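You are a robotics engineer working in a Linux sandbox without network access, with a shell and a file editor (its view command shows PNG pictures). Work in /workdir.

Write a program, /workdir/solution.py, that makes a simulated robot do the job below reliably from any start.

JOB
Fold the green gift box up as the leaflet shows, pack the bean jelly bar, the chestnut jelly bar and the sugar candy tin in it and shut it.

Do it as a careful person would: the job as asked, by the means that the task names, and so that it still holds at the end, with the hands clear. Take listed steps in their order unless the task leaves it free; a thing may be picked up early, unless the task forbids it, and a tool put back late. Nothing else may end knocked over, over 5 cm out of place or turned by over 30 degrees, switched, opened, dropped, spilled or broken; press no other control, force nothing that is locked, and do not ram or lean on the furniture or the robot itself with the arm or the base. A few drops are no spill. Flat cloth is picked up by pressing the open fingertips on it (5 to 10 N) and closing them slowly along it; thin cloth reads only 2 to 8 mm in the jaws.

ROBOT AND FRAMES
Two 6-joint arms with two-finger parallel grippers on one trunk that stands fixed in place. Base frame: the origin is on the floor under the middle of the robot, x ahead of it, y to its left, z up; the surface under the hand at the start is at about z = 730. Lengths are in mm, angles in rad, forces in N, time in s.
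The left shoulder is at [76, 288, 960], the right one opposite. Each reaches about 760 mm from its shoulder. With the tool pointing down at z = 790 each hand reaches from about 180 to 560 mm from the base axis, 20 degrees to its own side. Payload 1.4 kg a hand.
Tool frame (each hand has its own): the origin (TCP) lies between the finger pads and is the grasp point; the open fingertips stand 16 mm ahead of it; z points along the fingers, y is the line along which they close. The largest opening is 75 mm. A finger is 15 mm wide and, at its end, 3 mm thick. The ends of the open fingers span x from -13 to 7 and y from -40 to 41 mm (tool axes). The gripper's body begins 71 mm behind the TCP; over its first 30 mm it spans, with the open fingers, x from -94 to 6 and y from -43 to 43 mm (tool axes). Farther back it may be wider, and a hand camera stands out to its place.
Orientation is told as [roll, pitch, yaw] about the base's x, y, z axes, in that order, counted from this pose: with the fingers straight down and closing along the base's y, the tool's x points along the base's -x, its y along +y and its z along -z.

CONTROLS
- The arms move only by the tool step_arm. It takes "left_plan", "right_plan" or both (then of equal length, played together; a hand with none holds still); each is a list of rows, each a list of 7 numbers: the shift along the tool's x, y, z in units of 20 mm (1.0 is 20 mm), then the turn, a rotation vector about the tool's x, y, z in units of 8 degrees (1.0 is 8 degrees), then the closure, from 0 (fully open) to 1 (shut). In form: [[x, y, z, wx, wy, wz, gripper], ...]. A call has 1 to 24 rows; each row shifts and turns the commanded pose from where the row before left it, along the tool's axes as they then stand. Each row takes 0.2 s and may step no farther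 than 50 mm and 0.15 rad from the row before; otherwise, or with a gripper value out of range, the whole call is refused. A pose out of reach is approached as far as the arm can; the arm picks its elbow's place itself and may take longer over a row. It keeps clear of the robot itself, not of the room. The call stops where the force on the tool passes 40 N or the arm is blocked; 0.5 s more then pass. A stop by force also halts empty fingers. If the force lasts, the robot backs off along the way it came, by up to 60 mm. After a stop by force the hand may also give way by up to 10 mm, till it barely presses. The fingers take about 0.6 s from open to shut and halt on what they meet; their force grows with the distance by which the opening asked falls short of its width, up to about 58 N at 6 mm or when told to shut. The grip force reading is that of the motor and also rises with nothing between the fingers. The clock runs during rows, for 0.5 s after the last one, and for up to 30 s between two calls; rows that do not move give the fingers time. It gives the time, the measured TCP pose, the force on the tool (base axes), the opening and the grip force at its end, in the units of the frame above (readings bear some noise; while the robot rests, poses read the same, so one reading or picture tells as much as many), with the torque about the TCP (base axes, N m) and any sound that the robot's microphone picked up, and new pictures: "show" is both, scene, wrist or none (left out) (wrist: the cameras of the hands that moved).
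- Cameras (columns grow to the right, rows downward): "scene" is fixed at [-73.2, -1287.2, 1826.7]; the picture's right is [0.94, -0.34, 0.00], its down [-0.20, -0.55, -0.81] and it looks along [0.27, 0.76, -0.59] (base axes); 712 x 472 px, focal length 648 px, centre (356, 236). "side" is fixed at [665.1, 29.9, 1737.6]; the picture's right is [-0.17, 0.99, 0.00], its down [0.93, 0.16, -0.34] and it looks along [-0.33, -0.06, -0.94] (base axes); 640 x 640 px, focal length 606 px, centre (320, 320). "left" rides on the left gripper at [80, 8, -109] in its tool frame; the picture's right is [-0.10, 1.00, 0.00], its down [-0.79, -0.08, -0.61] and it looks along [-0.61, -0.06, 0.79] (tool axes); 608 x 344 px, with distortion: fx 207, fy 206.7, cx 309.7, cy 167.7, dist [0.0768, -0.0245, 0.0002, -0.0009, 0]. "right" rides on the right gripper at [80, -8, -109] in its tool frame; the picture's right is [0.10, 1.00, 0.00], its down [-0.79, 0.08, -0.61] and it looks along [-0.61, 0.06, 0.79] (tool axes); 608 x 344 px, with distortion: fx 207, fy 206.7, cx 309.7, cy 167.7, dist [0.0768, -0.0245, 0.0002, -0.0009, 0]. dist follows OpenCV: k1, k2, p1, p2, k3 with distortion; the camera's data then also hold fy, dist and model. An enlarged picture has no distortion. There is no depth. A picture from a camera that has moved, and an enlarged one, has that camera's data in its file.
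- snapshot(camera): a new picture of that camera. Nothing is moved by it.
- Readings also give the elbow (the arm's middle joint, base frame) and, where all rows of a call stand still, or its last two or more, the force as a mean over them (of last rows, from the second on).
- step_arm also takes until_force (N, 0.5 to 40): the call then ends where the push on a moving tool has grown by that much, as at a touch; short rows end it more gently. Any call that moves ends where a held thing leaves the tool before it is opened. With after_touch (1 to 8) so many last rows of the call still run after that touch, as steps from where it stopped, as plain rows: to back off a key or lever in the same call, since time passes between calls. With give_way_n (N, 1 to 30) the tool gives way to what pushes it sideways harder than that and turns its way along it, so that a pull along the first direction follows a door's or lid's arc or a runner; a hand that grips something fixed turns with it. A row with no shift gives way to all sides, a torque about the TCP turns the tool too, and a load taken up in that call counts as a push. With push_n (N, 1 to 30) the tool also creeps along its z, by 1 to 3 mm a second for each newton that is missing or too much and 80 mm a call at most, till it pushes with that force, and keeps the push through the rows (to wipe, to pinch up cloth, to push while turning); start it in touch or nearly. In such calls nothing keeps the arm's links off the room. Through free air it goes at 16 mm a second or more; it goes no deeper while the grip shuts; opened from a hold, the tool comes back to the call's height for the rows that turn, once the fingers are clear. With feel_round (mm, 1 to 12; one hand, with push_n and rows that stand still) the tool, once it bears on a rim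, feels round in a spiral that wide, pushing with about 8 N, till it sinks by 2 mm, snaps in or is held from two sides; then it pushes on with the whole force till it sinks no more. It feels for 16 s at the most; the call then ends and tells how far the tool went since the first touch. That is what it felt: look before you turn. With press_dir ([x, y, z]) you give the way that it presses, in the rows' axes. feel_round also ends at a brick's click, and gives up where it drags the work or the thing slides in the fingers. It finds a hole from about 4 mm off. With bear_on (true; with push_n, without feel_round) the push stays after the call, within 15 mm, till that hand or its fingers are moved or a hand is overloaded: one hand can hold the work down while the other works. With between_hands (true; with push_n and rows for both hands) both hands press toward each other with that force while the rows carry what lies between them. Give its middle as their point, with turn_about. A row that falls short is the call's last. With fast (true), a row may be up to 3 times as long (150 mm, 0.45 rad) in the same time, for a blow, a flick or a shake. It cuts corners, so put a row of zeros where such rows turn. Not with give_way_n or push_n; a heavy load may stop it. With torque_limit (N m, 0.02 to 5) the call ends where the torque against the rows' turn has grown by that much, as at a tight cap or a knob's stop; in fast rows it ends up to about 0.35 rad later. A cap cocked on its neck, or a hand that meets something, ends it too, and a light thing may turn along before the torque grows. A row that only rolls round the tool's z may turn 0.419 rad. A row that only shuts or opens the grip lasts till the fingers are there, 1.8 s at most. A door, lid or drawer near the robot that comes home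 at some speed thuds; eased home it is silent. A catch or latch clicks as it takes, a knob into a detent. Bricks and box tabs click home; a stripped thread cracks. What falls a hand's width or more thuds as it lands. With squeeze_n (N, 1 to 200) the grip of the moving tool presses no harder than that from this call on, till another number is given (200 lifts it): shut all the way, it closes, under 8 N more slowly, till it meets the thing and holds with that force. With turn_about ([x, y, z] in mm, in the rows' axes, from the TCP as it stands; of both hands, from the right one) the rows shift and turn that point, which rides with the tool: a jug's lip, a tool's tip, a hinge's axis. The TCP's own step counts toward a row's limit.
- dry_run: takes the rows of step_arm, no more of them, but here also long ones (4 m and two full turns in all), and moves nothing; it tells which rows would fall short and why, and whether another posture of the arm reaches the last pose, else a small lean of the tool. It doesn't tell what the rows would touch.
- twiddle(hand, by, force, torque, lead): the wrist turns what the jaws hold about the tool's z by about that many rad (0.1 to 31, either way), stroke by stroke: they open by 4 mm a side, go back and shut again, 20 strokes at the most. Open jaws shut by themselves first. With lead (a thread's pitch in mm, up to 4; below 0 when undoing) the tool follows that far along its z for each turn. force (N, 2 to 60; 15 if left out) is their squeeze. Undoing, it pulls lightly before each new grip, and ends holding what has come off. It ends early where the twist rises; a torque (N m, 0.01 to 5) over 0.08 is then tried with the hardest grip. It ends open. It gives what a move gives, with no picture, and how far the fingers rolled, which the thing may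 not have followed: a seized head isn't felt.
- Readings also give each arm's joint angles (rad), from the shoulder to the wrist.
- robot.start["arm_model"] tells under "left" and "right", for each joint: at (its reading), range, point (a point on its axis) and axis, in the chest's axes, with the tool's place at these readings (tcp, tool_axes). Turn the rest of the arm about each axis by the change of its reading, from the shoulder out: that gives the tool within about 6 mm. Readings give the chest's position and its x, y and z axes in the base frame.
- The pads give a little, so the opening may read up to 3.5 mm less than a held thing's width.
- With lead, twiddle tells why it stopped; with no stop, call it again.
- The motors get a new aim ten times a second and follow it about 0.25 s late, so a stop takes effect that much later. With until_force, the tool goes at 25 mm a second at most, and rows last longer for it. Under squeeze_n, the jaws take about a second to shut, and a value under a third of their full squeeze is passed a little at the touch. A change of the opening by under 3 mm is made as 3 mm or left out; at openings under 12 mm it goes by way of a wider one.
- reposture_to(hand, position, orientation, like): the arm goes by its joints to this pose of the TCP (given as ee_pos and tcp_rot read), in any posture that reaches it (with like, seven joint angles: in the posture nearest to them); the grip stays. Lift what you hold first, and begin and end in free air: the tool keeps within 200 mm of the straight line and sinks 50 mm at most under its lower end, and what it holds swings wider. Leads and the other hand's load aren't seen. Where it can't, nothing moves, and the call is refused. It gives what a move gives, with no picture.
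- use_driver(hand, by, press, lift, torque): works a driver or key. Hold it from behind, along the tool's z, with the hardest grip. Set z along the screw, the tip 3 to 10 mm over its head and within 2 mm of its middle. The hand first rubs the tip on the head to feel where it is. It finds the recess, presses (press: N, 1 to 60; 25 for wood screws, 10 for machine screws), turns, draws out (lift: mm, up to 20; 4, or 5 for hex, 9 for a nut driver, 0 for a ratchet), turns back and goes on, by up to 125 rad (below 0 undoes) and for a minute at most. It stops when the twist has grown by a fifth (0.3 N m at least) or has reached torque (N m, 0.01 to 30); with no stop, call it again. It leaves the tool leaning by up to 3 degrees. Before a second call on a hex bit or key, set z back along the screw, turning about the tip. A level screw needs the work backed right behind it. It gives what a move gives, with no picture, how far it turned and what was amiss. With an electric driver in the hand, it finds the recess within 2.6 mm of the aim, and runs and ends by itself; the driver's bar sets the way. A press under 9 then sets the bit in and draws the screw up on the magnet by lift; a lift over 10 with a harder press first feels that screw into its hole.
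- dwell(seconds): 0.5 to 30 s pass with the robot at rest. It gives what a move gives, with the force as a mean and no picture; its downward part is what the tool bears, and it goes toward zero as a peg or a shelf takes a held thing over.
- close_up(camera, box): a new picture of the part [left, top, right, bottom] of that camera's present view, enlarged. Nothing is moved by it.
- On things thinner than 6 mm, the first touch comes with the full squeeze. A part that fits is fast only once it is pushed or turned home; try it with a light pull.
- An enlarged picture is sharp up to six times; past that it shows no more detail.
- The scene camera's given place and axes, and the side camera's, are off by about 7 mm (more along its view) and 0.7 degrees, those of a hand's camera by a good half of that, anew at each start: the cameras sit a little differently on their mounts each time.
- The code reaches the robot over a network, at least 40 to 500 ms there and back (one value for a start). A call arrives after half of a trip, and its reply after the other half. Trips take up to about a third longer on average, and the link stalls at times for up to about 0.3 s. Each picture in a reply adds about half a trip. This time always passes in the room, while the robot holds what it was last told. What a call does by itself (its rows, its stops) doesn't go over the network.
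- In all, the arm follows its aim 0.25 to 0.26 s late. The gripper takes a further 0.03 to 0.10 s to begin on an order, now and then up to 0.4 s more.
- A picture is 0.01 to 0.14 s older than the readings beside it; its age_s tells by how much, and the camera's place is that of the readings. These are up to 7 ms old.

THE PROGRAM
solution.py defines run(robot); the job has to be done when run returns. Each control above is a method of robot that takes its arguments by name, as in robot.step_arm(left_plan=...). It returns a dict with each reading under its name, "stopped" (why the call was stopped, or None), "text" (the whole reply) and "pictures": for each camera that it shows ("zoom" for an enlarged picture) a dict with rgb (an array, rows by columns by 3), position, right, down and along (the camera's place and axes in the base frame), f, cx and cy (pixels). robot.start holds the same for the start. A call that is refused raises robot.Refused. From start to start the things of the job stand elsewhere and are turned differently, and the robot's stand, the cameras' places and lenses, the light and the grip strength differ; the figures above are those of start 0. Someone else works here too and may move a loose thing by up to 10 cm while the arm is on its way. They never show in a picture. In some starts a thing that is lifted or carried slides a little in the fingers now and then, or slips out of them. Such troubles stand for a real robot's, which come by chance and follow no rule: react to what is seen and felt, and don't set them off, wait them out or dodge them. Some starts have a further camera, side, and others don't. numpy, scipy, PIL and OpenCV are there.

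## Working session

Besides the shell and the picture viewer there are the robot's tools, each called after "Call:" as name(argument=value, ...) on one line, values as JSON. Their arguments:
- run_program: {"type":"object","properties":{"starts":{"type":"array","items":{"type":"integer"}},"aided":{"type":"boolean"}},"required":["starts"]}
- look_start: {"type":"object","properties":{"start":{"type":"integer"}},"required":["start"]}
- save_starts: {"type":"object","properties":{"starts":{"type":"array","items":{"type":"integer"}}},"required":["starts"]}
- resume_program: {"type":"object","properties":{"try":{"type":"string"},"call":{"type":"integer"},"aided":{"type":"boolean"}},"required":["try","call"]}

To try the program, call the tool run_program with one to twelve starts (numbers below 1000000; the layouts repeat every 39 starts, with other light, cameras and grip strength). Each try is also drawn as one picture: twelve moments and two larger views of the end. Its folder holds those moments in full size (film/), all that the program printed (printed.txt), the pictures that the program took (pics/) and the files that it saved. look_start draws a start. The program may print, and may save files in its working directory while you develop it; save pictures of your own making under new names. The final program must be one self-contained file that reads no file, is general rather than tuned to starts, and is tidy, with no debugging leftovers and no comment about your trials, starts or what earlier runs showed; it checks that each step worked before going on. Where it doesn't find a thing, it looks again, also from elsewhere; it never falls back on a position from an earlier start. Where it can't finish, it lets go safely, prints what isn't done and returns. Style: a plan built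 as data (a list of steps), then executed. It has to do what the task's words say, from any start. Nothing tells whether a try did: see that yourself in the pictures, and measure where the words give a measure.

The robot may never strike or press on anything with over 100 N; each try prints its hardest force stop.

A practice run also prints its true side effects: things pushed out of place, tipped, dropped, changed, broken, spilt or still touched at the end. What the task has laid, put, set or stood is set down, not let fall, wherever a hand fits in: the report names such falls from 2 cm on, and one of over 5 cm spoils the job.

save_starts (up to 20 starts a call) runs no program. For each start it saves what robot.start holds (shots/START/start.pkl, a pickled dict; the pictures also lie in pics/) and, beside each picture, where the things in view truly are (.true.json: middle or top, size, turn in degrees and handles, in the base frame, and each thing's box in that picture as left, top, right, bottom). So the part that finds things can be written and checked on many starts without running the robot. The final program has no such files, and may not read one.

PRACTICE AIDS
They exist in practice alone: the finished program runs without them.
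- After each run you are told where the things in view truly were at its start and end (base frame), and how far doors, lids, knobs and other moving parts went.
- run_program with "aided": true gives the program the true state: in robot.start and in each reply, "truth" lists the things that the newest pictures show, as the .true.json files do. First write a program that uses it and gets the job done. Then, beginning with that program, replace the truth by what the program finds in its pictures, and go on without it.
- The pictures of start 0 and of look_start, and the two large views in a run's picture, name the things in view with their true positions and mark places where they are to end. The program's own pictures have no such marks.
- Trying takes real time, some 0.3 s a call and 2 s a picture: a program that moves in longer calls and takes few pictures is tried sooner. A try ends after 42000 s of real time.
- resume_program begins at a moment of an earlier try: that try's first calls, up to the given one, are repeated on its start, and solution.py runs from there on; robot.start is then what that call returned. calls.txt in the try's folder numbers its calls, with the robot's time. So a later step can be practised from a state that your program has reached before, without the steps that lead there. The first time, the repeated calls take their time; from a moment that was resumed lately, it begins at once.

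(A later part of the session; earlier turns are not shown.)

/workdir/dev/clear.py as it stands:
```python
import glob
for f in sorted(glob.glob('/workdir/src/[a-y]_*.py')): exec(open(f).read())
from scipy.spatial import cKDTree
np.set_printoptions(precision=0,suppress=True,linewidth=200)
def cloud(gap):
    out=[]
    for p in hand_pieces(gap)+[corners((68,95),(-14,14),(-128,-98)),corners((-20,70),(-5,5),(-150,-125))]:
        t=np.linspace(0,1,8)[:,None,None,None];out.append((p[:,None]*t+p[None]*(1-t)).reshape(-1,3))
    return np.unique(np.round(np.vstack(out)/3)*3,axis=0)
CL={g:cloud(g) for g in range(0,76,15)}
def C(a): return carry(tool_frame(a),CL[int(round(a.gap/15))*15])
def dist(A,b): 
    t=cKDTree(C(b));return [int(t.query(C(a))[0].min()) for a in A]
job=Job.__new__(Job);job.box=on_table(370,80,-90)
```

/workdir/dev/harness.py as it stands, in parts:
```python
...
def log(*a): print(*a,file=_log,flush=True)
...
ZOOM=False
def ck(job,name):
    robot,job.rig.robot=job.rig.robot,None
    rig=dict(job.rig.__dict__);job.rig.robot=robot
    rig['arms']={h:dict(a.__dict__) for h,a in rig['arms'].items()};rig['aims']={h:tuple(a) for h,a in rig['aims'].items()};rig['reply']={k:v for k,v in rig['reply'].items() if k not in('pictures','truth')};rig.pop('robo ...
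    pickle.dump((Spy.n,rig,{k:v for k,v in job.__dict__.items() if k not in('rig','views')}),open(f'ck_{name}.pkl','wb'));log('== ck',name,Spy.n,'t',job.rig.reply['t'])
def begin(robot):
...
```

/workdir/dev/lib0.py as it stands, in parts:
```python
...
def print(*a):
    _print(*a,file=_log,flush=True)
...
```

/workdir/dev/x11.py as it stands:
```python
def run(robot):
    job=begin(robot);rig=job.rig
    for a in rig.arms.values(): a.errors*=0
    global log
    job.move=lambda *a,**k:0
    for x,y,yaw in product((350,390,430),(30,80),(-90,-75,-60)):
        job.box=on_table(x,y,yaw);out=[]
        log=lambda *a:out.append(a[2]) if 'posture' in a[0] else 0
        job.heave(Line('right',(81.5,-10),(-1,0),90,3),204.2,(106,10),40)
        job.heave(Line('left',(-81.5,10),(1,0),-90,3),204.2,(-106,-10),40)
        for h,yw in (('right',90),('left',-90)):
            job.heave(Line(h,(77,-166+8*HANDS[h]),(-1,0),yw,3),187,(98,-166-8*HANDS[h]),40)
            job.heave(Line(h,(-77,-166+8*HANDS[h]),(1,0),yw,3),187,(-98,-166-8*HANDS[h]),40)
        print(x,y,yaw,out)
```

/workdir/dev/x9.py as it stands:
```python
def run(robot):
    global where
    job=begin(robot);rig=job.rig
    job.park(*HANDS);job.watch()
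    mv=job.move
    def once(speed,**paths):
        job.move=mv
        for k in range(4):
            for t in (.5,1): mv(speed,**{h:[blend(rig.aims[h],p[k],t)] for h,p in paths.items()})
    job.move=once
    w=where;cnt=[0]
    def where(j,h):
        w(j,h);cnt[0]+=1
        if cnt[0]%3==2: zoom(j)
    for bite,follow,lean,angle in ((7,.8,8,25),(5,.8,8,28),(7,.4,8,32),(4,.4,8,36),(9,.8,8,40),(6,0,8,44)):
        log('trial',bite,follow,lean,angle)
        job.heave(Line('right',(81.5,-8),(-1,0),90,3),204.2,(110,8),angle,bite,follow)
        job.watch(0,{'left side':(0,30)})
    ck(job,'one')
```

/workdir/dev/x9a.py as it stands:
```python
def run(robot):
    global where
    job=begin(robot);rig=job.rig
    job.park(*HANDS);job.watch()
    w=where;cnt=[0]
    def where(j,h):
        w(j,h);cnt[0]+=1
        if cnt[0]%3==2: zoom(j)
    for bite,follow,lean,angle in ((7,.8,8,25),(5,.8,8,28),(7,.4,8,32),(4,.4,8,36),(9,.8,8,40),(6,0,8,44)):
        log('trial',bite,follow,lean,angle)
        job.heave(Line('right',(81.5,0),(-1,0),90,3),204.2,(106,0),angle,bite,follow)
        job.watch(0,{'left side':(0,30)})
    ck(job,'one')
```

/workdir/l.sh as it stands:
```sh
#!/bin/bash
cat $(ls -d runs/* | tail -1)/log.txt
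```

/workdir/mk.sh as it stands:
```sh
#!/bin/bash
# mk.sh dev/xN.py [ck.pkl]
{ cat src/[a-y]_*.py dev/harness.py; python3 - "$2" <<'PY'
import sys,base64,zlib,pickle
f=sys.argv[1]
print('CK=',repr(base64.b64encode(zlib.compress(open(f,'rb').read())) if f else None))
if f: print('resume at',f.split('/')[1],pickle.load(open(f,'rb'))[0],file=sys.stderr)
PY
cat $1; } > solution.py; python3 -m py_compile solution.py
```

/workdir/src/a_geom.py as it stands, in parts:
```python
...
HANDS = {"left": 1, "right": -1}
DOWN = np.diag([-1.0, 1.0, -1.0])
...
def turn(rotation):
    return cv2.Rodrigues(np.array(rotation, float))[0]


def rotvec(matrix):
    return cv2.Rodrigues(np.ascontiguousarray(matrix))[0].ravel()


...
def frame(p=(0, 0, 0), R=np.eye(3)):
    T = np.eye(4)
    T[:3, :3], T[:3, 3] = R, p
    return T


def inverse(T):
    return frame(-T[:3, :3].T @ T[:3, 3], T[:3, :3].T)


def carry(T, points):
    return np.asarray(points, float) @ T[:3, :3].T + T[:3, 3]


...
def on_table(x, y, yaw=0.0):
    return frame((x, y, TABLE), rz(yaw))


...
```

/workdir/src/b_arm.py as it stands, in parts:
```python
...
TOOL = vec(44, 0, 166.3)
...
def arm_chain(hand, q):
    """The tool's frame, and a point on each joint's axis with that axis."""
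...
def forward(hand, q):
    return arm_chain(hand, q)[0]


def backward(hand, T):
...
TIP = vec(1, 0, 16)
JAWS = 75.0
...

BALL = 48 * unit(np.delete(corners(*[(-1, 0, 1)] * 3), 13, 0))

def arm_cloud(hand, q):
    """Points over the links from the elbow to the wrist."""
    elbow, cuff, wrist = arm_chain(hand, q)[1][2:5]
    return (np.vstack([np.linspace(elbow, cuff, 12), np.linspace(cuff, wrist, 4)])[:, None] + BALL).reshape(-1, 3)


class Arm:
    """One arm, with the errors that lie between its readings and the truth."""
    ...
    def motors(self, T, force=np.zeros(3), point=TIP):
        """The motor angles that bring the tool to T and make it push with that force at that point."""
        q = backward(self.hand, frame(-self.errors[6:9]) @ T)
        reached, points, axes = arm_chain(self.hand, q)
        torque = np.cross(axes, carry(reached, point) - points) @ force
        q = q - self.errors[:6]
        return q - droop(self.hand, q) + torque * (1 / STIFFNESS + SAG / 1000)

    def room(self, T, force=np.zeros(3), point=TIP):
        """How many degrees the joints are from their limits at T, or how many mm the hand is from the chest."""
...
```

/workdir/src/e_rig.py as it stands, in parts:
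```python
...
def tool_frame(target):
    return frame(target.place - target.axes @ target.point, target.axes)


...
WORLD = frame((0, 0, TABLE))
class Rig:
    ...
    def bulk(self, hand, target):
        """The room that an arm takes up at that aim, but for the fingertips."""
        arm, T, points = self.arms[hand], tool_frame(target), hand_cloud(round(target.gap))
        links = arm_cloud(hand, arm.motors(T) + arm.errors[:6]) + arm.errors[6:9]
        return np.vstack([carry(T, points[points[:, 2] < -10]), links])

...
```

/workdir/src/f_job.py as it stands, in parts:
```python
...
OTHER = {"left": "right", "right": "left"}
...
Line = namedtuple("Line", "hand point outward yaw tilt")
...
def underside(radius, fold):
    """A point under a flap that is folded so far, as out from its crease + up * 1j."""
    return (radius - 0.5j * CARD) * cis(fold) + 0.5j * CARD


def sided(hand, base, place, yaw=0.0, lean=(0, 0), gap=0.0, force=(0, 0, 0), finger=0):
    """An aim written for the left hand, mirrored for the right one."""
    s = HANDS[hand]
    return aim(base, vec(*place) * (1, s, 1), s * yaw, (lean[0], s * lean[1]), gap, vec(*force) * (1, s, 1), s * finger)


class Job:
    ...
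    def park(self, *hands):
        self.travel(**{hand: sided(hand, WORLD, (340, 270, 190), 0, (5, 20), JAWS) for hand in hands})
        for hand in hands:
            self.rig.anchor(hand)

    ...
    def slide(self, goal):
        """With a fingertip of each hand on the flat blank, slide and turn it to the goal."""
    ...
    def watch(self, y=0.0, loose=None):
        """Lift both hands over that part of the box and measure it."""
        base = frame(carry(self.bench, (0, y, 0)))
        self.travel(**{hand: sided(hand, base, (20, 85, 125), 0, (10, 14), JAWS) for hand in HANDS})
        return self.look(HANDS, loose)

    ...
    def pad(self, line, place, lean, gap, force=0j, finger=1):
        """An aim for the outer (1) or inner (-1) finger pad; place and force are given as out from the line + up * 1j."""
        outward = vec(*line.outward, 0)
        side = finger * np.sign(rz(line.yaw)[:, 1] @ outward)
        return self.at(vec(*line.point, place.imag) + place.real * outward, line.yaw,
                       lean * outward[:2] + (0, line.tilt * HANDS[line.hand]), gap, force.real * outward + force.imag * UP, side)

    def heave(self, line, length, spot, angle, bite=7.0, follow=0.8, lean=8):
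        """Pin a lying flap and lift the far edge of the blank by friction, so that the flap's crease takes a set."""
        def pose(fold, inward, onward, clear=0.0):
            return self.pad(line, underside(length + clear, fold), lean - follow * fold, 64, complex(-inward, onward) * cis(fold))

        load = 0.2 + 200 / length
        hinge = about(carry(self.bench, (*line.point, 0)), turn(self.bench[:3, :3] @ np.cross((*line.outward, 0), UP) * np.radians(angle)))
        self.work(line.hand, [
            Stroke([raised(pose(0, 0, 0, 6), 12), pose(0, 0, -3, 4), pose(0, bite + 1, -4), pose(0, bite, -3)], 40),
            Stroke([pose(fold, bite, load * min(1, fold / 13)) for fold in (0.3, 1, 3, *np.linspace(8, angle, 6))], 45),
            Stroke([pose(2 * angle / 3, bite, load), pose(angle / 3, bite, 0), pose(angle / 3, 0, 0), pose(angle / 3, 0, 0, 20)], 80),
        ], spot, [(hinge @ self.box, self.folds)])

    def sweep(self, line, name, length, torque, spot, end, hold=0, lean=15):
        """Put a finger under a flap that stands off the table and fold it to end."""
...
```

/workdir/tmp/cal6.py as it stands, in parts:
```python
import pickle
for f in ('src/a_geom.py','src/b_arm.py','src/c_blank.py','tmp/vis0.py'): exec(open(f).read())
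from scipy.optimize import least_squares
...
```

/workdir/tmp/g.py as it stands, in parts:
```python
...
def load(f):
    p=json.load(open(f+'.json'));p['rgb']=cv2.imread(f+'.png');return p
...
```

Call:
resume_program(try="022_start17", call=67, aided=true)

```text
start 17: the program crashed; ended at 170 s after 15 calls; force stops 0; side effects: sweets box right side is still touched; sweets box left side is still touched; picture: runs/034_start17/film.png
truly, at the start (base frame, mm): green gift box middle [393.0, 41.0, 731.0], turned -78.0 degrees; bean jelly bar middle [400.0, 340.0, 739.0], turned -83.0 degrees; green gift box inside top [394.0, 41.0, 733.0], turned -78.0 degrees; chestnut jelly bar middle [511.0, 240.0, 739.0], turned -125.0 degrees; sugar candy tin middle [324.0, -154.0, 739.0], turned -108.0 degrees; green gift box inner wall middle [268.0, 15.0, 731.0], turned to -0.0 degrees (shut 90.0, open 0.0); green gift box wall top middle [291.0, 20.0, 731.0], turned to -0.0 degrees (shut 90.0, open 0.0); green gift box front wall middle [315.0, 25.0, 731.0], turned to -0.0 degrees (shut 90.0, open 0.0); green gift box right front ear middle [333.0, -75.0, 731.0], turned to -0.0 degrees (shut 90.0, open 0.0); green gift box left side middle [372.0, 141.0, 731.0], turned to 0.0 degrees (shut 90.0, open 0.0); green gift box left back ear middle [450.0, 157.0, 731.0], turned to 0.0 degrees (shut 90.0, open 0.0); green gift box left front ear middle [293.0, 124.0, 731.0], turned to -0.0 degrees (shut 90.0, open 0.0); green gift box right side middle [413.0, -59.0, 731.0], turned to 0.0 degrees (shut 90.0, open 0.0); green gift box left lid wing middle [528.0, 162.0, 731.0], turned to 0.0 degrees (shut 90.0, open 0.0); green gift box back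 wall middle [471.0, 57.0, 731.0], turned to -0.0 degrees (shut 90.0, open 0.0); green gift box right back ear middle [491.0, -43.0, 731.0], turned to 0.0 degrees (shut 90.0, open 0.0)
truly, at the end (base frame, mm): green gift box middle [390.0, 79.0, 750.0], turned -176.0 degrees; bean jelly bar middle [400.0, 340.0, 739.0], turned -83.0 degrees; green gift box inside top [391.0, 77.0, 751.0], turned -176.0 degrees; chestnut jelly bar middle [511.0, 240.0, 739.0], turned -125.0 degrees; sugar candy tin middle [312.0, -158.0, 739.0], turned -107.0 degrees; green gift box left side middle [490.0, 86.0, 732.0], turned to 12.5 degrees (shut 90.0, open 0.0); green gift box right side middle [291.0, 72.0, 774.0], turned to 3.4 degrees (shut 90.0, open 0.0); green gift box left front ear middle [484.0, 168.0, 732.0], turned to 0.0 degrees (shut 90.0, open 0.0); green gift box right back ear middle [297.0, -7.0, 774.0], turned to 0.0 degrees (shut 90.0, open 0.0); green gift box right front ear middle [285.0, 153.0, 774.0], turned to 0.0 degrees (shut 90.0, open 0.0); green gift box left back ear middle [496.0, 8.0, 732.0], turned to 0.0 degrees (shut 90.0, open 0.0); green gift box back wall middle [396.0, -1.0, 751.0], turned to 3.3 degrees (shut 90.0, open 0.0); green gift box front wall middle [384.0, 159.0, 750.0], turned to 0.3 degrees (shut 90.0, open 0.0); green gift box wall top middle [382.0, 182.0, 750.0], turned to -0.0 degrees (shut 90.0, open 0.0); green gift box right lid wing middle [314.0, -84.0, 777.0], turned to 0.1 degrees (shut 90.0, open 0.0); green gift box inner wall middle [381.0, 206.0, 750.0], turned to 0.0 degrees (shut 90.0, open 0.0)
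truly, parts that move: green gift box inner wall turns from 90 (shut) to 0 (open) degrees: -0 at the start, -0 to -0 on the way, 0 at the end; green gift box wall top turns from 90 (shut) to 0 (open) degrees: -0 at the start, -0 to -0 on the way, -0 at the end; green gift box front wall turns from 90 (shut) to 0 (open) degrees: -0 at the start, -0 to 0.3 on the way, 0.3 at the end; green gift box right front ear turns from 90 (shut) to 0 (open) degrees: -0 at the start, -0 to -0 on the way, 0 at the end; green gift box left side turns from 90 (shut) to 0 (open) degrees: 0 at the start, 0 to 12.5 on the way, 12.5 at the end; green gift box left back ear turns from 90 (shut) to 0 (open) degrees: 0 at the start, 0 to 0 on the way, 0 at the end; green gift box left front ear turns from 90 (shut) to 0 (open) degrees: -0 at the start, -0 to -0 on the way, 0 at the end; green gift box right side turns from 90 (shut) to 0 (open) degrees: 0 at the start, 0 to 3.4 on the way, 3.4 at the end
Traceback (most recent call last):
  File "solution.py", line 1053, in run
    job.heave(Line('right',(81.5,-8),(-1,0),90,3),204.2,(110,8),angle,bite,follow)
    ~~~~~~~~~^^^^^^^^^^^^^^^^^^^^^^^^^^^^^^^^^^^^^^^^^^^^^^^^^^^^^^^^^^^^^^^^^^^^^
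  File "solution.py", line 925, in heave
    self.work(line.hand, [
    ~~~~~~~~~^^^^^^^^^^^^^
  File "solution.py", line 905, in work
    self.move(speed, **{hand: path, holder: counter})
    ~~~~~~~~~^^^^^^^^^^^^^^^^^^^^^^^^^^^^^^^^^^^^^^^^
  File "solution.py", line 803, in move
    return self.rig.move(paths, speed, **(options or {}))
           ~~~~~~~~~~~~~^^^^^^^^^^^^^^^^^^^^^^^^^^^^^^^^^
  File "solution.py", line 739, in move
    raise Halted(self.reply["stopped"] or "a pose was out of reach")
<run_path>.Halted: a pose was out of reach
```

```bash
cd /workdir; ./l.sh | cut -c1-200
```

```text
  look 71 hit 473/6 box [372.8  78.7 729.9] [ -0.    0.  -85.9] ([388.0, 79.0, 732.0], -86.0, 0) 
trial 7 0.8 8 25
   posture left 12 0 [ 0. 30.]
    81 right at [   9.8 -119.2    3. ] aim [   8.  -122.7    0. ] F [ 2.9 -7.8  3.6] gap 63.6
   !! 82 right hand out of reach, approached as far as the arm can: row 11 (row 11: the arm would meet the other arm; short by 4.0 mm and 0.017 rad)
```

```bash
cd /workdir; cat > dev/x10.py <<'E'
def run(robot):
    job=begin(robot);rig=job.rig
    job.park(*HANDS)
    rng=np.random.default_rng(2);out=[]
    def rows(h,Ts,gap):
        cur=rig.arms[h].command;R=[]
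        for T in Ts:
            st=inverse(cur)@T;cur=T;R.append(np.r_[st[:3,3]/20,np.degrees(rotvec(st[:3,:3]))/8,1-gap/75].tolist())
        return R
    for a in rig.arms.values(): a.errors*=0
    while len(out)<300:
        h=('left','right')[len(out)%2];o=OTHER[h]
        pr=sided(o,WORLD,(rng.uniform(240,500),rng.uniform(-80,100),10),rng.choice([0,-90,rng.uniform(-100,70)]),(rng.uniform(-20,15),rng.uniform(0,35)),75)
        yaw,lean=rng.choice([0,-90,-90,rng.uniform(-100,70)]),(rng.uniform(-20,25),rng.uniform(0,25))
        x,z=rng.uniform(240,500),rng.choice([10,rng.uniform(10,140)])
        L=[tool_frame(sided(h,WORLD,(x,y,z),yaw,lean,75)) for y in np.linspace(130,-100,24)+HANDS[h]*pr.place[1]]
        if min(rig.arms[h].room(T) for T in L[:17:4])<2 or rig.arms[o].room(tool_frame(pr))<3: continue
        try: r=robot.dry_run(**{h+'_plan':rows(h,L,75),o+'_plan':rows(o,[tool_frame(pr)]*24,75)})
        except robot.Refused as e: log('refused',e);out.append(None);continue
        out.append((h,L,tool_frame(pr),r['text']))
    pickle.dump(out,open('probe.pkl','wb'))
E
./mk.sh dev/x10.py runs/022_start17/ck_placed.pkl
```

```text
resume at 022_start17 67
```

Call:
resume_program(try="022_start17", call=67)

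```text
start 17: the program ran to its end; ended at 218 s after 301 calls; force stops 0; side effects: none; picture: runs/035_start17/film.png
truly, at the start (base frame, mm): green gift box middle [393.0, 41.0, 731.0], turned -78.0 degrees; bean jelly bar middle [400.0, 340.0, 739.0], turned -83.0 degrees; green gift box inside top [394.0, 41.0, 733.0], turned -78.0 degrees; chestnut jelly bar middle [511.0, 240.0, 739.0], turned -125.0 degrees; sugar candy tin middle [324.0, -154.0, 739.0], turned -108.0 degrees; green gift box inner wall middle [268.0, 15.0, 731.0], turned to -0.0 degrees (shut 90.0, open 0.0); green gift box wall top middle [291.0, 20.0, 731.0], turned to -0.0 degrees (shut 90.0, open 0.0); green gift box front wall middle [315.0, 25.0, 731.0], turned to -0.0 degrees (shut 90.0, open 0.0); green gift box right front ear middle [333.0, -75.0, 731.0], turned to -0.0 degrees (shut 90.0, open 0.0); green gift box left side middle [372.0, 141.0, 731.0], turned to 0.0 degrees (shut 90.0, open 0.0); green gift box left back ear middle [450.0, 157.0, 731.0], turned to 0.0 degrees (shut 90.0, open 0.0); green gift box left front ear middle [293.0, 124.0, 731.0], turned to -0.0 degrees (shut 90.0, open 0.0); green gift box right side middle [413.0, -59.0, 731.0], turned to 0.0 degrees (shut 90.0, open 0.0); green gift box left lid wing middle [528.0, 162.0, 731.0], turned to 0.0 degrees (shut 90.0, open 0.0); green gift box back wall middle [471.0, 57.0, 731.0], turned to -0.0 degrees (shut 90.0, open 0.0); green gift box right back ear middle [491.0, -43.0, 731.0], turned to 0.0 degrees (shut 90.0, open 0.0)
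truly, at the end (base frame, mm): green gift box middle [388.0, 79.0, 732.0], turned -176.0 degrees; bean jelly bar middle [400.0, 340.0, 739.0], turned -83.0 degrees; green gift box inside top [388.0, 77.0, 733.0], turned -176.0 degrees; chestnut jelly bar middle [511.0, 240.0, 739.0], turned -125.0 degrees; sugar candy tin middle [312.0, -158.0, 739.0], turned -107.0 degrees; green gift box inner wall middle [378.0, 205.0, 732.0], turned to 0.0 degrees (shut 90.0, open 0.0); green gift box wall top middle [380.0, 182.0, 732.0], turned to -0.0 degrees (shut 90.0, open 0.0); green gift box front wall middle [382.0, 158.0, 732.0], turned to -0.0 degrees (shut 90.0, open 0.0); green gift box lid flap middle [405.0, -145.0, 732.0], turned to 0.0 degrees (shut 90.0, open 0.0); green gift box right front ear middle [280.0, 152.0, 732.0], turned to 0.0 degrees (shut 90.0, open 0.0); green gift box left front ear middle [483.0, 168.0, 732.0], turned to 0.0 degrees (shut 90.0, open 0.0); green gift box right lid wing middle [308.0, -85.0, 732.0], turned to 0.1 degrees (shut 90.0, open 0.0); green gift box lid middle [400.0, -75.0, 732.0], turned to 0.0 degrees (shut 90.0, open 0.0); green gift box right side middle [286.0, 71.0, 732.0], turned to 0.0 degrees (shut 90.0, open 0.0); green gift box left side middle [490.0, 86.0, 732.0], turned to 0.0 degrees (shut 90.0, open 0.0); green gift box left lid wing middle [491.0, -71.0, 732.0], turned to 0.1 degrees (shut 90.0, open 0.0)
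truly, parts that move: green gift box inner wall turns from 90 (shut) to 0 (open) degrees: -0 at the start, -0 to -0 on the way, 0 at the end; green gift box wall top turns from 90 (shut) to 0 (open) degrees: -0 at the start, -0 to -0 on the way, -0 at the end; green gift box front wall turns from 90 (shut) to 0 (open) degrees: -0 at the start, -0 to -0 on the way, -0 at the end; green gift box right front ear turns from 90 (shut) to 0 (open) degrees: -0 at the start, -0 to -0 on the way, 0 at the end; green gift box left side turns from 90 (shut) to 0 (open) degrees: 0 at the start, 0 to 0 on the way, 0 at the end; green gift box left back ear turns from 90 (shut) to 0 (open) degrees: 0 at the start, 0 to 0 on the way, 0 at the end; green gift box left front ear turns from 90 (shut) to 0 (open) degrees: -0 at the start, -0 to -0 on the way, 0 at the end; green gift box right side turns from 90 (shut) to 0 (open) degrees: 0 at the start, 0 to 0 on the way, 0 at the end
```

```bash
cd /workdir; cat > tmp/q.py <<'E'
exec(open('/workdir/dev/clear.py').read())
import pickle,re
D=[d for d in pickle.load(open(sorted(glob.glob('runs/*/probe.pkl'))[-1],'rb')) if d]
res=[]
def skel(h,T):
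    P=arm_chain(h,backward(h,T))[1];P=np.vstack([P[1:5],carry(T,(-44,0,-80))])
    return np.vstack([np.linspace(a,b,10,endpoint=False) for a,b in zip(P,P[1:])])
for h,L,R,t in D:
    m=re.findall(r'\(row (\d+): the arm would meet the other',t)
    if not m: continue
    k=min(map(int,m))-1
    if k<1: continue
    hd=cKDTree(carry(R,CL[75])).query(carry(L[k],CL[75]))[0].min()
    A,B=skel(h,L[k]),skel(OTHER[h],R);d=np.linalg.norm(A[:,None]-B,axis=2);i,j=np.unravel_index(d.argmin(),d.shape)
    res.append((round(hd),round(d.min()),int(i),int(j),h[0]))
print(len(res),len(D),np.percentile([r[0] for r in res],[0,10,25,50,75,90,100]))
print(*sorted([r for r in res if r[0]>8],key=lambda r:-r[1]))
E
python3 tmp/q.py | tr -d "',"
```

```text
242 300 [  0.   1.   1.   2.   2.  21. 104.]
(40 180 39 30 l) (44 177 39 29 r) (43 176 39 33 r) (33 170 39 23 l) (41 166 32 13 l) (39 162 39 29 l) (25 156 36 13 l) (55 150 34 14 l) (17 135 35 19 r) (39 132 39 27 r) (18 127 39 33 l) (29 126 29 16 r) (15 125 39 34 r) (33 124 39 32 r) (10 123 20 18 r) (36 121 39 22 l) (30 121 33 17 r) (13 120 38 24 l) (27 120 35 17 r) (14 118 35 18 l) (26 117 39 24 r) (21 116 39 31 l) (74 116 33 16 r) (11 116 39 36 l) (52 115 35 16 l) (25 112 39 32 l) (20 107 39 25 l) (9 103 39 26 l) (62 103 27 14 r) (15 101 39 14 r) (72 99 21 13 l) (104 95 10 22 r) (83 92 20 14 l) (73 90 20 8 r) (35 64 14 20 r)
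```

```bash
cd /workdir; cat > tmp/q.py <<'E'
exec(open('/workdir/dev/clear.py').read())
import pickle,re,collections
D=[d for d in pickle.load(open(sorted(glob.glob('runs/*/probe.pkl'))[-1],'rb')) if d]
def full(h,T): return np.vstack([carry(T,CL[75]),arm_cloud(h,backward(h,T))])
c=collections.Counter();n=len(CL[75])
for h,L,R,t in D:
    m=re.findall(r'\(row (\d+): the arm would meet the other',t)
    if not m: continue
    k=min(map(int,m))-1;first=min(map(int,re.findall(r'short: row (\d+)',t)))-1
    B=full(OTHER[h],R);tr=cKDTree(B);d=[tr.query(full(h,T))[0].min() for T in L]
    k0=next((i for i,x in enumerate(d) if x<6),24);c[(first-k0)]+=1
    if d[first]>20 and first>0:
        A=full(h,L[first]);dd,i=tr.query(A);j=dd.argmin();i=i[j]
        print(h,first,k,round(d[first]),CL[75][j] if j<n else ('link',(j-n)//26),CL[75][i] if i<n else ('link',(i-n)//26),t.count('hand would'),np.degrees(backward(h,L[first])))
print(sorted(c.items()))
E
python3 tmp/q.py | sed 's/np.int64//g' | tail -45
```

```text
left 7 7 39 [  6. -63. -51.] [ -93.  -45. -102.] 1 [-33.  42.  79.  39. -11. -12.]
left 10 10 40 [  6. -42.  18.] [ -93.   18. -102.] 1 [-22.  58.  56.  70. -20.  21.]
left 9 9 25 [-30.  48. -18.] [  96.   15. -129.] 1 [-53.  24. 107.  26.   2. -37.]
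right 19 19 22 ('link', (11)) ('link', (1)) 1 [68. 59. 67. 39. -4. 22.]
left 10 10 39 [ -93.   45. -102.] ('link', (5)) 1 [-52.  14. 122.  30.  10. -40.]
right 3 3 44 [ 6. 42. 18.] [-75.  66. -75.] 1 [ 36.  32.  93.  36.   7. -21.]
right 9 9 29 [-45. -57. -33.] [  6. -66. -75.] 1 [47. 37. 87. 58. 12. 43.]
left 9 9 33 [  6. -42.  12.] [ -93.   45. -102.] 1 [-35.  31.  94.  33.  -0.  35.]
left 7 7 41 [-51.  57. -39.] [  96.   15. -129.] 1 [-55.  38.  77.  60.  -4. -35.]
right 6 6 29 [-93.  30. -63.] ('link', (13)) 1 [30. 39. 75. 63.  9. 60.]
right 2 2 22 [-93.  30. -63.] ('link', (15)) 1 [26. 29. 97. 32.  4. 64.]
right 5 5 43 [-60.  63. -51.] [ -93.   45. -102.] 1 [24. 27. 98. 34.  9. 65.]
[(-21, 1), (-14, 1), (-13, 1), (-10, 2), (-9, 2), (-8, 1), (-7, 2), (-6, 1), (-5, 3), (-4, 3), (-3, 4), (-2, 9), (-1, 12), (0, 23), (1, 20), (2, 29), (3, 22), (4, 29), (5, 21), (6, 21), (7, 20), (8, 10), (9, 9), (10, 7), (11, 1), (12, 4), (13, 1), (15, 2), (16, 1), (18, 1), (19, 1), (20, 1), (21, 1)]
```

```bash
cd /workdir; cat > tmp/q2.py <<'E'
exec(open('/workdir/dev/clear.py').read())
import pickle,re,collections
n,rig,d=pickle.load(open('/workdir/runs/022_start17/ck_placed.pkl','rb'))
P0={}
for h in HANDS:
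    a=Arm.__new__(Arm);a.__dict__.update(rig['arms'][h]);P0[h]=forward(h,a.motors(tool_frame(sided(h,WORLD,(340,270,190),0,(5,20),JAWS))))
def real(h,T):
    st=inverse(P0[h])@T;s,w=st[:3,3],rotvec(st[:3,:3]);n=int(np.ceil(max(np.linalg.norm(s)/50,np.linalg.norm(w)/.15)))
    return P0[h]@np.linalg.matrix_power(frame(s/n,turn(w/n)),n)
D=[d for d in pickle.load(open('runs/035_start17/probe.pkl','rb')) if d]+[('left',*d) for d in pickle.load(open('runs/031_start17/probe.pkl','rb')) if d]
def full(h,T): return np.vstack([carry(T,CL[75]),arm_cloud(h,backward(h,T))])
for mode in (0,1):
  c=collections.Counter();n=len(CL[75])
  for h,L,R,t in D[:120]:
    m=re.findall(r'\(row (\d+): the arm would meet the other',t)
    if not m: continue
    if mode: L=[real(h,L[0])@inverse(L[0])@T for T in L];R=real(OTHER[h],R)
    first=min(map(int,m))-1
    B=full(OTHER[h],R);tr=cKDTree(B);d=[tr.query(full(h,T))[0].min() for T in L]
    k0=next((i for i,x in enumerate(d) if x<6),24);c[(first-k0)]+=1
  print(sorted(c.items()))
print(D[0][3],D[5][3],D[7][3],sep='\n')
E
python3 tmp/q2.py
```

```text
[(-14, 1), (-10, 1), (-9, 1), (-8, 1), (-7, 1), (-5, 1), (-4, 1), (-3, 3), (-2, 4), (-1, 2), (0, 7), (1, 6), (2, 11), (3, 10), (4, 10), (5, 8), (6, 9), (7, 7), (8, 6), (9, 5), (10, 3), (11, 1), (12, 2), (15, 2), (16, 1), (21, 1)]
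[(-24, 1), (-22, 2), (-21, 1), (-19, 2), (-17, 1), (-16, 2), (-15, 6), (-14, 3), (-13, 4), (-12, 4), (-8, 5), (-7, 2), (-6, 3), (-5, 4), (-4, 6), (-3, 2), (-2, 7), (-1, 5), (0, 2), (1, 6), (2, 7), (3, 4), (4, 5), (5, 5), (6, 2), (7, 4), (8, 1), (9, 4), (10, 1), (11, 1), (13, 2), (15, 1)]
left hand would fall short: row 11, 12, 13, 14, 15, 16, 17, 18, 19, 20, 21, 22, 23, 24 (row 11: the arm would meet the other arm; short by 11.0 mm and 0.0 rad; another posture of the arm reaches the last pose)
right hand would fall short: row 10, 11, 12, 13, 14, 15, 16, 17, 18, 19, 20, 21, 22, 23, 24 (row 10: the arm would meet the other arm; short by 4.0 mm and 0.0 rad; another posture of the arm reaches the last pose)
right hand would fall short: row 2, 3, 4, 5, 6, 7, 8, 9, 10, 11, 12, 13, 14, 15, 16, 17, 18, 19, 20, 21, 22, 23, 24 (row 2: the arm would meet the other arm; short by 4.0 mm and 0.0 rad; another posture of the arm reaches the last pose)
```

```bash
cd /workdir; python3 - <<'E'
s=open('tmp/q2.py').read();s=s[:s.index('for mode')]
exec(s)
n=len(CL[75]);o=[]
for h,L,R,t in D[:40]:
    m=re.findall(r'\(row (\d+): the arm would meet the other',t)
    if not m: continue
    k=min(map(int,m))-1
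    print(h[0],t[:5],k,'tip',carry(L[k],TIP),'other',carry(R,TIP),'park d',round(cKDTree(full(OTHER[h],P0[OTHER[h]])).query(full(h,L[k]))[0].min()),'wrist diff',carry(L[k],-TOOL)-carry(R,-TOOL))
E
```

```text
l left  10 tip [411.  56. 740.] other [308.  26. 740.] park d 250 wrist diff [88. 90.  2.]
r right 10 tip [373.  10. 740.] other [352.  40. 740.] park d 155 wrist diff [ -68. -114.   34.]
l left  13 tip [357.  45. 740.] other [346.  45. 740.] park d 228 wrist diff [138.  34. -23.]
r left  0 tip [ 319. -201.  740.] other [323. -71. 740.] park d 365 wrist diff [-70. -96.   1.]
l left  10 tip [414. -63. 740.] other [477. -93. 740.] park d 110 wrist diff [-105.   84.    7.]
r right 9 tip [453. -68. 740.] other [383. -28. 740.] park d 276 wrist diff [  50. -108.    2.]
l left  12 tip [420.  46. 740.] other [485.  36. 740.] park d 223 wrist diff [-66.  98.  19.]
r right 1 tip [ 307. -172.  740.] other [303. -52. 740.] park d 320 wrist diff [  35. -131.   -8.]
r right 17 tip [302. 109. 740.] other [257.  69. 740.] park d 113 wrist diff [  23. -131.   35.]
l left  10 tip [300.  32. 740.] other [280.   2. 740.] park d 200 wrist diff [-44. 117.  51.]
r right 5 tip [320. -44. 740.] other [332.  36. 740.] park d 204 wrist diff [-102.  -80.    8.]
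l left  0 tip [432. 160. 763.] other [359.  30. 740.] park d 308 wrist diff [ -7. 106.  31.]
r right 2 tip [ 272. -101.  740.] other [330.   9. 740.] park d 258 wrist diff [ -60. -115.    1.]
l left  10 tip [382.  42. 780.] other [419.  12. 740.] park d 208 wrist diff [-73. 114.  61.]
r right 12 tip [298. -46. 844.] other [336. -36. 740.] park d 206 wrist diff [-54. -98. 130.]
l left  7 tip [374.  94. 740.] other [479.  34. 740.] park d 306 wrist diff [ 25. 129. -53.]
r right 4 tip [358. -36. 740.] other [454.  54. 740.] park d 225 wrist diff [-106.  -84.    3.]
l left  14 tip [ 292. -110.  740.] other [ 448. -100.  740.] park d 96 wrist diff [-90.  95.  -9.]
r right 6 tip [446.   1. 740.] other [399.  71. 740.] park d 216 wrist diff [  34. -117.   -8.]
l left  11 tip [415.  83. 776.] other [381.  63. 740.] park d 270 wrist diff [ 21. 115.  42.]
r right 10 tip [420. -84. 740.] other [349. -54. 740.] park d 267 wrist diff [  70. -106.    6.]
l left  7 tip [451.  17. 823.] other [282. -43. 740.] park d 181 wrist diff [123. 114.  86.]
r right 11 tip [278.  53. 740.] other [366.  73. 740.] park d 141 wrist diff [ -25. -117.    3.]
l left  12 tip [435.  78. 833.] other [374.  68. 740.] park d 244 wrist diff [ -7. 130. 110.]
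r right 14 tip [330. -37. 740.] other [393. -47. 740.] park d 245 wrist diff [ -56. -109.    3.]
l left  5 tip [401.  53. 740.] other [305. -27. 740.] park d 237 wrist diff [ 16. 131.  -2.]
r right 12 tip [401. -25. 740.] other [394. -15. 740.] park d 246 wrist diff [  25. -120.  -14.]
l left  17 tip [460. -77. 740.] other [328. -37. 740.] park d 174 wrist diff [117.  81. -14.]
r left  0 tip [ 404. -154.  740.] other [377. -24. 740.] park d 303 wrist diff [  31. -124.   -0.]
r right 10 tip [379. -95. 740.] other [463. -65. 740.] park d 295 wrist diff [ -22. -121.  -10.]
l left  6 tip [292. 112. 740.] other [496.  42. 740.] park d 259 wrist diff [-119.   65.  -17.]
r right 2 tip [ 323. -145.  760.] other [301. -35. 740.] park d 325 wrist diff [  97. -102.    8.]
l left  10 tip [431.  63. 817.] other [274.  33. 740.] park d 265 wrist diff [159. 131.  74.]
r right 20 tip [375.   4. 791.] other [444. -66. 740.] park d 173 wrist diff [-140.  -56.   86.]
l left  16 tip [468. -25. 740.] other [279.   5. 740.] park d 202 wrist diff [136.  23.   9.]
r right 19 tip [326. 107. 740.] other [285.  47. 740.] park d 125 wrist diff [100. -86. -16.]
r right 13 tip [358. -59. 740.] other [382. -59. 740.] park d 254 wrist diff [  21. -119.    9.]
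```

```bash
cd /workdir
python3 - <<'E'
s=open('tmp/q2.py').read();s=s[:s.index('for mode')]
exec(s)
def skel(h,T):
    P=arm_chain(h,backward(h,T))[1][1:5]
    return np.vstack([np.linspace(a,b,20) for a,b in zip(P,P[1:])])
g=collections.defaultdict(list)
for h,L,R,t in D:
    m=re.findall(r'\(row (\d+): the arm would meet the other',t)
    if not m: continue
    k=min(map(int,m))-1
    if k<1 or t.count('hand would')>1: continue
    d=np.linalg.norm(skel(h,L[k])[:,None]-skel(OTHER[h],R),axis=2);i,j=np.unravel_index(d.argmin(),d.shape)
    nm=lambda i:'upper' if i<16 else 'elbow' if i<25 else 'fore' if i<37 else 'cuff' if i<50 else 'wrist'
    g[tuple(sorted((nm(i),nm(j))))].append(d.min())
for k,v in g.items(): print(k,len(v),np.percentile(v,[0,50,90,100]))
E
```

```text
('wrist', 'wrist') 255 [111. 129. 147. 231.]
('cuff', 'fore') 34 [ 58. 125. 139. 207.]
('cuff', 'wrist') 85 [ 95. 139. 172. 210.]
('cuff', 'cuff') 24 [106. 122. 140. 156.]
('fore', 'wrist') 24 [103. 126. 161. 170.]
('cuff', 'upper') 1 [89. 89. 89. 89.]
('cuff', 'elbow') 1 [95. 95. 95. 95.]
('fore', 'fore') 1 [77. 77. 77. 77.]
```

```bash
cd /workdir; python3 - <<'E'
s=open('src/b_arm.py').read()
s=s.replace("BALL = 48","BALL = 64")
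open('src/b_arm.py','w').write(s)
s=open('src/e_rig.py').read()
s=s.replace("links = arm_cloud(hand, arm.motors(T) + arm.errors[:6]) + arm.errors[6:9]","links = arm_cloud(hand, arm.motors(T, target.force, target.point))")
open('src/e_rig.py','w').write(s)
E
./mk.sh dev/x11.py runs/022_start17/ck_placed.pkl; python3 dev/mock.py | head -20; cp dev/x9a.py dev/x9.py;  sed -i 's/(81.5,0),(-1,0),90,3),204.2,(106,0)/(81.5,-12),(-1,0),90,3),204.2,(110,12)/' dev/x9.py; ./mk.sh dev/x9.py runs/022_start17/ck_placed.pkl; python3 dev/mock.py -v
```

```text
350 30 -90 [4, 5, -2, -7, 1, -7]
350 30 -75 [7, 5, 6, 8, -9, 2]
350 30 -60 [10, 14, 11, 2, -10, 9]
350 80 -90 [-1, 5, 4, -6, -2, -3]
350 80 -75 [7, 5, 7, 8, -9, 11]
350 80 -60 [13, 15, 12, -3, -11, 15]
390 30 -90 [2, 9, -10, 6, -2, 2]
390 30 -75 [13, 13, -4, 9, -8, 2]
390 30 -60 [12, 16, 5, -4, -11, 2]
390 80 -90 [2, 9, -2, 5, -4, 2]
390 80 -75 [8, 13, -2, 8, -9, 15]
390 80 -60 [8, 16, 11, -9, -12, 9]
430 30 -90 [2, 15, -13, 10, -9, 2]
430 30 -75 [13, 15, -9, 8, -11, 2]
430 30 -60 [16, 16, 2, -10, -12, 2]
430 80 -90 [1, 12, -11, 10, -1, -7]
430 80 -75 [7, 15, -7, 8, -10, 5]
430 80 -60 [8, 16, 2, -10, -12, 9]
mock ok t=137
trial 7 0.8 8 25
   posture left 1 30 [-10.  40.]
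call 75 {'hands': 10}
trial 5 0.8 8 28
   posture left 1 30 [-10.  40.]
trial 7 0.4 8 32
   posture left 1 60 [ 0. 30.]
call 95 {'hands': 10}
trial 4 0.4 8 36
   posture left 2 0 [10. 40.]
call 105 {'hands': 12}
call 107 {'hands': 12}
trial 9 0.8 8 40
   posture left 0 30 [-10.  40.]
call 115 {'hands': 14}
call 117 {'hands': 12}
trial 6 0 8 44
   posture left 2 0 [10. 40.]
== ck one 131 t 303.1999999999999
mock ok t=303resume at 022_start17 67
resume at 022_start17 67
```

```bash
cd /workdir
cat > dev/x9.py <<'E'
def run(robot):
    global ZOOM
    job=begin(robot);rig=job.rig
    job.park(*HANDS);job.watch()
    job.slide(on_table(385,70,-70));job.watch()
    if type(robot).__name__=='Mock': job.box=on_table(385,70,-75)
    ck(job,'placed');ZOOM=True
    job.heave(Line('right',(81.5,-12),(-1,0),90,3),204.2,(110,12),42,7,.6);job.folds['left side']=14;job.watch(0,{'left side':(0,30)})
    job.heave(Line('left',(-81.5,12),(1,0),-90,3),203.2,(-110,-12),42,7,.6,start=np.degrees(np.arcsin(41.2*np.sin(np.radians(job.folds['left side']))/203)));job.folds['right side']=14;job.watch(0,{'right side':(0,30)})
    ck(job,'set')
    job.sweep(Line('left',(81.5,25),(1,0),-90,15),'left side',41.2,150,(0,-25),145,8);job.folds['left side']=82;job.watch(0,{'left side':(0,120)})
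    job.sweep(Line('right',(-81.5,-25),(-1,0),90,20),'right side',41.2,150,(0,25),145,8);job.folds['right side']=82;job.watch(0,{'right side':(0,120)})
    ck(job,'sides')
E
python3 - <<'E'
s=open('src/f_job.py').read()
s=s.replace("follow=0.8, lean=8):","follow=0.8, lean=8, start=0):").replace("return self.pad(line, underside(length + clear, fold), lean","return self.pad(line, underside(length + clear, fold + start / 3), lean")
open('src/f_job.py','w').write(s)
E
./mk.sh dev/x9.py runs/022_start17/ck_placed.pkl; python3 dev/mock.py -v
```

```text
== ck placed 78 t 157.09999999999997
   posture left 6 0 [ 0. 40.]
   posture right 12 90 [-10. -20.]
== ck set 102 t 212.09999999999994
   posture right 7 -30 [-20. -30.]
   posture left 10 0 [-10.  30.]
== ck sides 128 t 282.3
mock ok t=282resume at 022_start17 67
```

```bash
cd /workdir; python3 - <<'E'
import re
s=open('src/f_job.py').read()
s=s.replace(", start=0):","):").replace("fold + start / 3","fold")
open('src/f_job.py','w').write(s)
s=open('dev/x9.py').read()
s=re.sub(r"42,7,.6,start=.*?\)\);","42,4,.6);",s)
open('dev/x9.py','w').write(s)
E
./mk.sh dev/x9.py runs/022_start17/ck_placed.pkl; python3 dev/mock.py
```

```text
mock ok t=282resume at 022_start17 67
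```

Call:
resume_program(try="022_start17", call=67, aided=true)

```text
start 17: the program crashed; ended at 176 s after 17 calls; force stops 0; side effects: sweets box right side is still touched; sweets box left side is still touched; picture: runs/036_start17/film.png
truly, at the start (base frame, mm): green gift box middle [393.0, 41.0, 731.0], turned -78.0 degrees; bean jelly bar middle [400.0, 340.0, 739.0], turned -83.0 degrees; green gift box inside top [394.0, 41.0, 733.0], turned -78.0 degrees; chestnut jelly bar middle [511.0, 240.0, 739.0], turned -125.0 degrees; sugar candy tin middle [324.0, -154.0, 739.0], turned -108.0 degrees; green gift box inner wall middle [268.0, 15.0, 731.0], turned to -0.0 degrees (shut 90.0, open 0.0); green gift box wall top middle [291.0, 20.0, 731.0], turned to -0.0 degrees (shut 90.0, open 0.0); green gift box front wall middle [315.0, 25.0, 731.0], turned to -0.0 degrees (shut 90.0, open 0.0); green gift box right front ear middle [333.0, -75.0, 731.0], turned to -0.0 degrees (shut 90.0, open 0.0); green gift box left side middle [372.0, 141.0, 731.0], turned to 0.0 degrees (shut 90.0, open 0.0); green gift box left back ear middle [450.0, 157.0, 731.0], turned to 0.0 degrees (shut 90.0, open 0.0); green gift box left front ear middle [293.0, 124.0, 731.0], turned to -0.0 degrees (shut 90.0, open 0.0); green gift box right side middle [413.0, -59.0, 731.0], turned to 0.0 degrees (shut 90.0, open 0.0); green gift box left lid wing middle [528.0, 162.0, 731.0], turned to 0.0 degrees (shut 90.0, open 0.0); green gift box back wall middle [471.0, 57.0, 731.0], turned to -0.0 degrees (shut 90.0, open 0.0); green gift box right back ear middle [491.0, -43.0, 731.0], turned to 0.0 degrees (shut 90.0, open 0.0)
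truly, at the end (base frame, mm): green gift box middle [410.0, 77.0, 774.0], turned -166.0 degrees; bean jelly bar middle [400.0, 340.0, 739.0], turned -83.0 degrees; green gift box inside top [412.0, 75.0, 776.0], turned -166.0 degrees; chestnut jelly bar middle [511.0, 240.0, 739.0], turned -125.0 degrees; sugar candy tin middle [312.0, -158.0, 739.0], turned -107.0 degrees; green gift box left side middle [498.0, 99.0, 732.0], turned to 30.7 degrees (shut 90.0, open 0.0); green gift box right side middle [327.0, 56.0, 829.0], turned to 5.7 degrees (shut 90.0, open 0.0); green gift box left front ear middle [478.0, 178.0, 732.0], turned to 0.1 degrees (shut 90.0, open 0.0); green gift box right back ear middle [347.0, -21.0, 829.0], turned to 0.0 degrees (shut 90.0, open 0.0); green gift box right front ear middle [307.0, 134.0, 829.0], turned to 0.0 degrees (shut 90.0, open 0.0); green gift box left back ear middle [517.0, 22.0, 732.0], turned to 0.0 degrees (shut 90.0, open 0.0); green gift box front wall middle [391.0, 154.0, 775.0], turned to 0.5 degrees (shut 90.0, open 0.0); green gift box back wall middle [431.0, 0.0, 777.0], turned to 8.2 degrees (shut 90.0, open 0.0); green gift box wall top middle [385.0, 177.0, 775.0], turned to -0.0 degrees (shut 90.0, open 0.0); green gift box right lid wing middle [381.0, -91.0, 837.0], turned to 0.1 degrees (shut 90.0, open 0.0); green gift box inner wall middle [379.0, 200.0, 775.0], turned to 0.0 degrees (shut 90.0, open 0.0)
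truly, parts that move: green gift box inner wall turns from 90 (shut) to 0 (open) degrees: -0 at the start, -0 to -0 on the way, 0 at the end; green gift box wall top turns from 90 (shut) to 0 (open) degrees: -0 at the start, -0 to -0 on the way, -0 at the end; green gift box front wall turns from 90 (shut) to 0 (open) degrees: -0 at the start, -0 to 0.5 on the way, 0.5 at the end; green gift box right front ear turns from 90 (shut) to 0 (open) degrees: -0 at the start, -0 to -0 on the way, 0 at the end; green gift box left side turns from 90 (shut) to 0 (open) degrees: 0 at the start, 0 to 30.7 on the way, 30.7 at the end; green gift box left back ear turns from 90 (shut) to 0 (open) degrees: 0 at the start, 0 to 0 on the way, 0 at the end; green gift box left front ear turns from 90 (shut) to 0 (open) degrees: -0 at the start, -0 to 0.1 on the way, 0.1 at the end; green gift box right side turns from 90 (shut) to 0 (open) degrees: 0 at the start, -0.1 to 5.7 on the way, 5.7 at the end
Traceback (most recent call last):
  File "solution.py", line 1044, in run
    job.heave(Line('right',(81.5,-12),(-1,0),90,3),204.2,(110,12),42,7,.6);job.folds['left side']=14;job.watch(0,{'left side':(0,30)})
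    ~~~~~~~~~^^^^^^^^^^^^^^^^^^^^^^^^^^^^^^^^^^^^^^^^^^^^^^^^^^^^^^^^^^^^^
  File "solution.py", line 925, in heave
    self.work(line.hand, [
    ~~~~~~~~~^^^^^^^^^^^^^
  File "solution.py", line 905, in work
    self.move(speed, **{hand: path, holder: counter})
    ~~~~~~~~~^^^^^^^^^^^^^^^^^^^^^^^^^^^^^^^^^^^^^^^^
  File "solution.py", line 803, in move
    return self.rig.move(paths, speed, **(options or {}))
           ~~~~~~~~~~~~~^^^^^^^^^^^^^^^^^^^^^^^^^^^^^^^^^
  File "solution.py", line 739, in move
    raise Halted(self.reply["stopped"] or "a pose was out of reach")
<run_path>.Halted: a pose was out of reach
```

```bash
cd /workdir; ./l.sh | cut -c1-200
```

```text
  look 71 hit 472/7 box [372.9  78.7 729.9] [ -0.    0.  -85.9] ([388.0, 79.0, 732.0], -86.0, 0) 
  look 78 hit 462/11 box [382.7  73.7 730. ] [ -0.   0. -76.] ([398.0, 74.0, 732.0], -76.0, 0) 
== ck placed 78 t 159.2
   posture left 3 0 [ 0. 40.]
    81 right at [  13.4 -118.6    3.1] aim [  12.  -122.7   -0. ] F [ 1.4 -8.   3.2] gap 63.4
  zoom 83 ([399.0, 74.0, 732.0], -76.0, 0) 
   !! 84 right hand out of reach, approached as far as the arm can: row 18 (row 18: the arm would meet the other arm; short by 5.0 mm and 0.017 rad)
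```

```bash
cd /workdir; cat > tmp/q3.py <<'E'
s=open('tmp/q2.py').read();s=s[:s.index('for mode')]
exec(s)
def frames(h,T):
    q=backward(h,T);_,P,A=arm_chain(h,q);H=turn([0,0,q[0]])
    return np.array([frame(P[2],H@turn([0,q[1],0])),frame(P[3],H@turn([0,q[1]+q[2],0])),frame(P[4],H@turn([0,q[1]+q[2]+q[3],0])),frame(P[4],H@turn([0,q[1]+q[2]+q[3]-np.pi,0])@turn([q[4],0,0])@DOWN),frame(P[4],T[:3,:3])])
S=[]
for h,L,R,t in D:
    m=re.findall(r'\(row (\d+): the arm would meet the other arm; short by ([\d.]+)',t)
    if not m or t.count('hand would')>1: continue
    k=int(m[0][0])-1
    if k<1 or not t.startswith(h): continue
    S.append((frames(h,L[k-1]),frames(h,L[k]),frames(OTHER[h],R)))
S=np.array(S);print(S.shape)
own=np.array([0,0,1,1,1,1,1,2,2,3,3,4,4])
x0=np.array([(0,0,0,60),(0,0,-70,50),(0,0,0,60),(0,0,-50,55),(0,0,-100,55),(0,0,-160,55),(0,0,-230,55),(0,0,0,60),(-30,0,-10,50),(0,0,30,55),(0,0,50,50),(0,0,70,40),(120,0,55,25)],float)
def gap(x):
    x=x.reshape(-1,4);P=np.einsum('nakij,kj->naki',S[:,:,own,:3],np.c_[x[:,:3],np.ones(len(x))])
    d=np.linalg.norm(P[:,:2,:,None]-P[:,2:,None],axis=-1)-x[:,3][:,None]-x[:,3]
    return d.reshape(len(S),2,-1)
def res(x):
    g=gap(x).min(2);return np.r_[np.minimum(g[:,0],0),np.maximum(g[:,1],0),(x-x0.ravel())*.05]
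r=least_squares(res,x0.ravel(),loss='soft_l1',f_scale=5,max_nfev=80)
print(np.c_[own,r.x.reshape(-1,4)]);g=gap(r.x);print(np.percentile(g.min(2),[0,2,10,50,90,98,100],axis=0).T)
print(collections.Counter(tuple(sorted(map(int,divmod(i,len(own))))) for i in g[:,1].argmin(1)).most_common())
E
python3 tmp/q3.py
```

```text
(425, 3, 5, 4, 4)
[[   0.    3.   -2.    1.   59.]
 [   0.   -1.    1.  -70.   49.]
 [   1.   -0.   -3.    1.   49.]
 [   1.   26.   13.  -42.   44.]
 [   1.    1.   -3. -122.   39.]
 [   1.   -9.   30. -213.   59.]
 [   1.    0.   -0. -230.   55.]
 [   2.   -0.   -1.    3.   36.]
 [   2.  -68.   -3.   -0.   34.]
 [   3.    9.  -13.   44.   18.]
 [   3.  -49.  -50.  115.    7.]
 [   4.  -41.   -5.   70.   13.]
 [   4.  133.   -7.   64.   11.]]
[[-18.  -8.  -3.   3.  11.  25.  60.]
 [-27. -15. -11.  -4.   3.  19.  50.]]
[((8, 8), 131), ((2, 8), 86), ((7, 8), 47), ((7, 10), 17), ((8, 11), 17), ((8, 10), 16), ((9, 12), 15), ((3, 8), 15), ((4, 8), 10), ((11, 11), 9), ((11, 12), 7), ((7, 12), 6), ((2, 5), 6), ((8, 9), 5), ((9, 10), 5), ((10, 11), 4), ((2, 10), 4), ((8, 12), 3), ((5, 8), 3), ((12, 12), 2), ((2, 3), 2), ((10, 12), 2), ((2, 11), 2), ((2, 4), 2), ((3, 10), 2), ((1, 2), 1), ((0, 2), 1), ((0, 8), 1), ((4, 5), 1), ((9, 11), 1), ((2, 12), 1), ((10, 10), 1)]
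```

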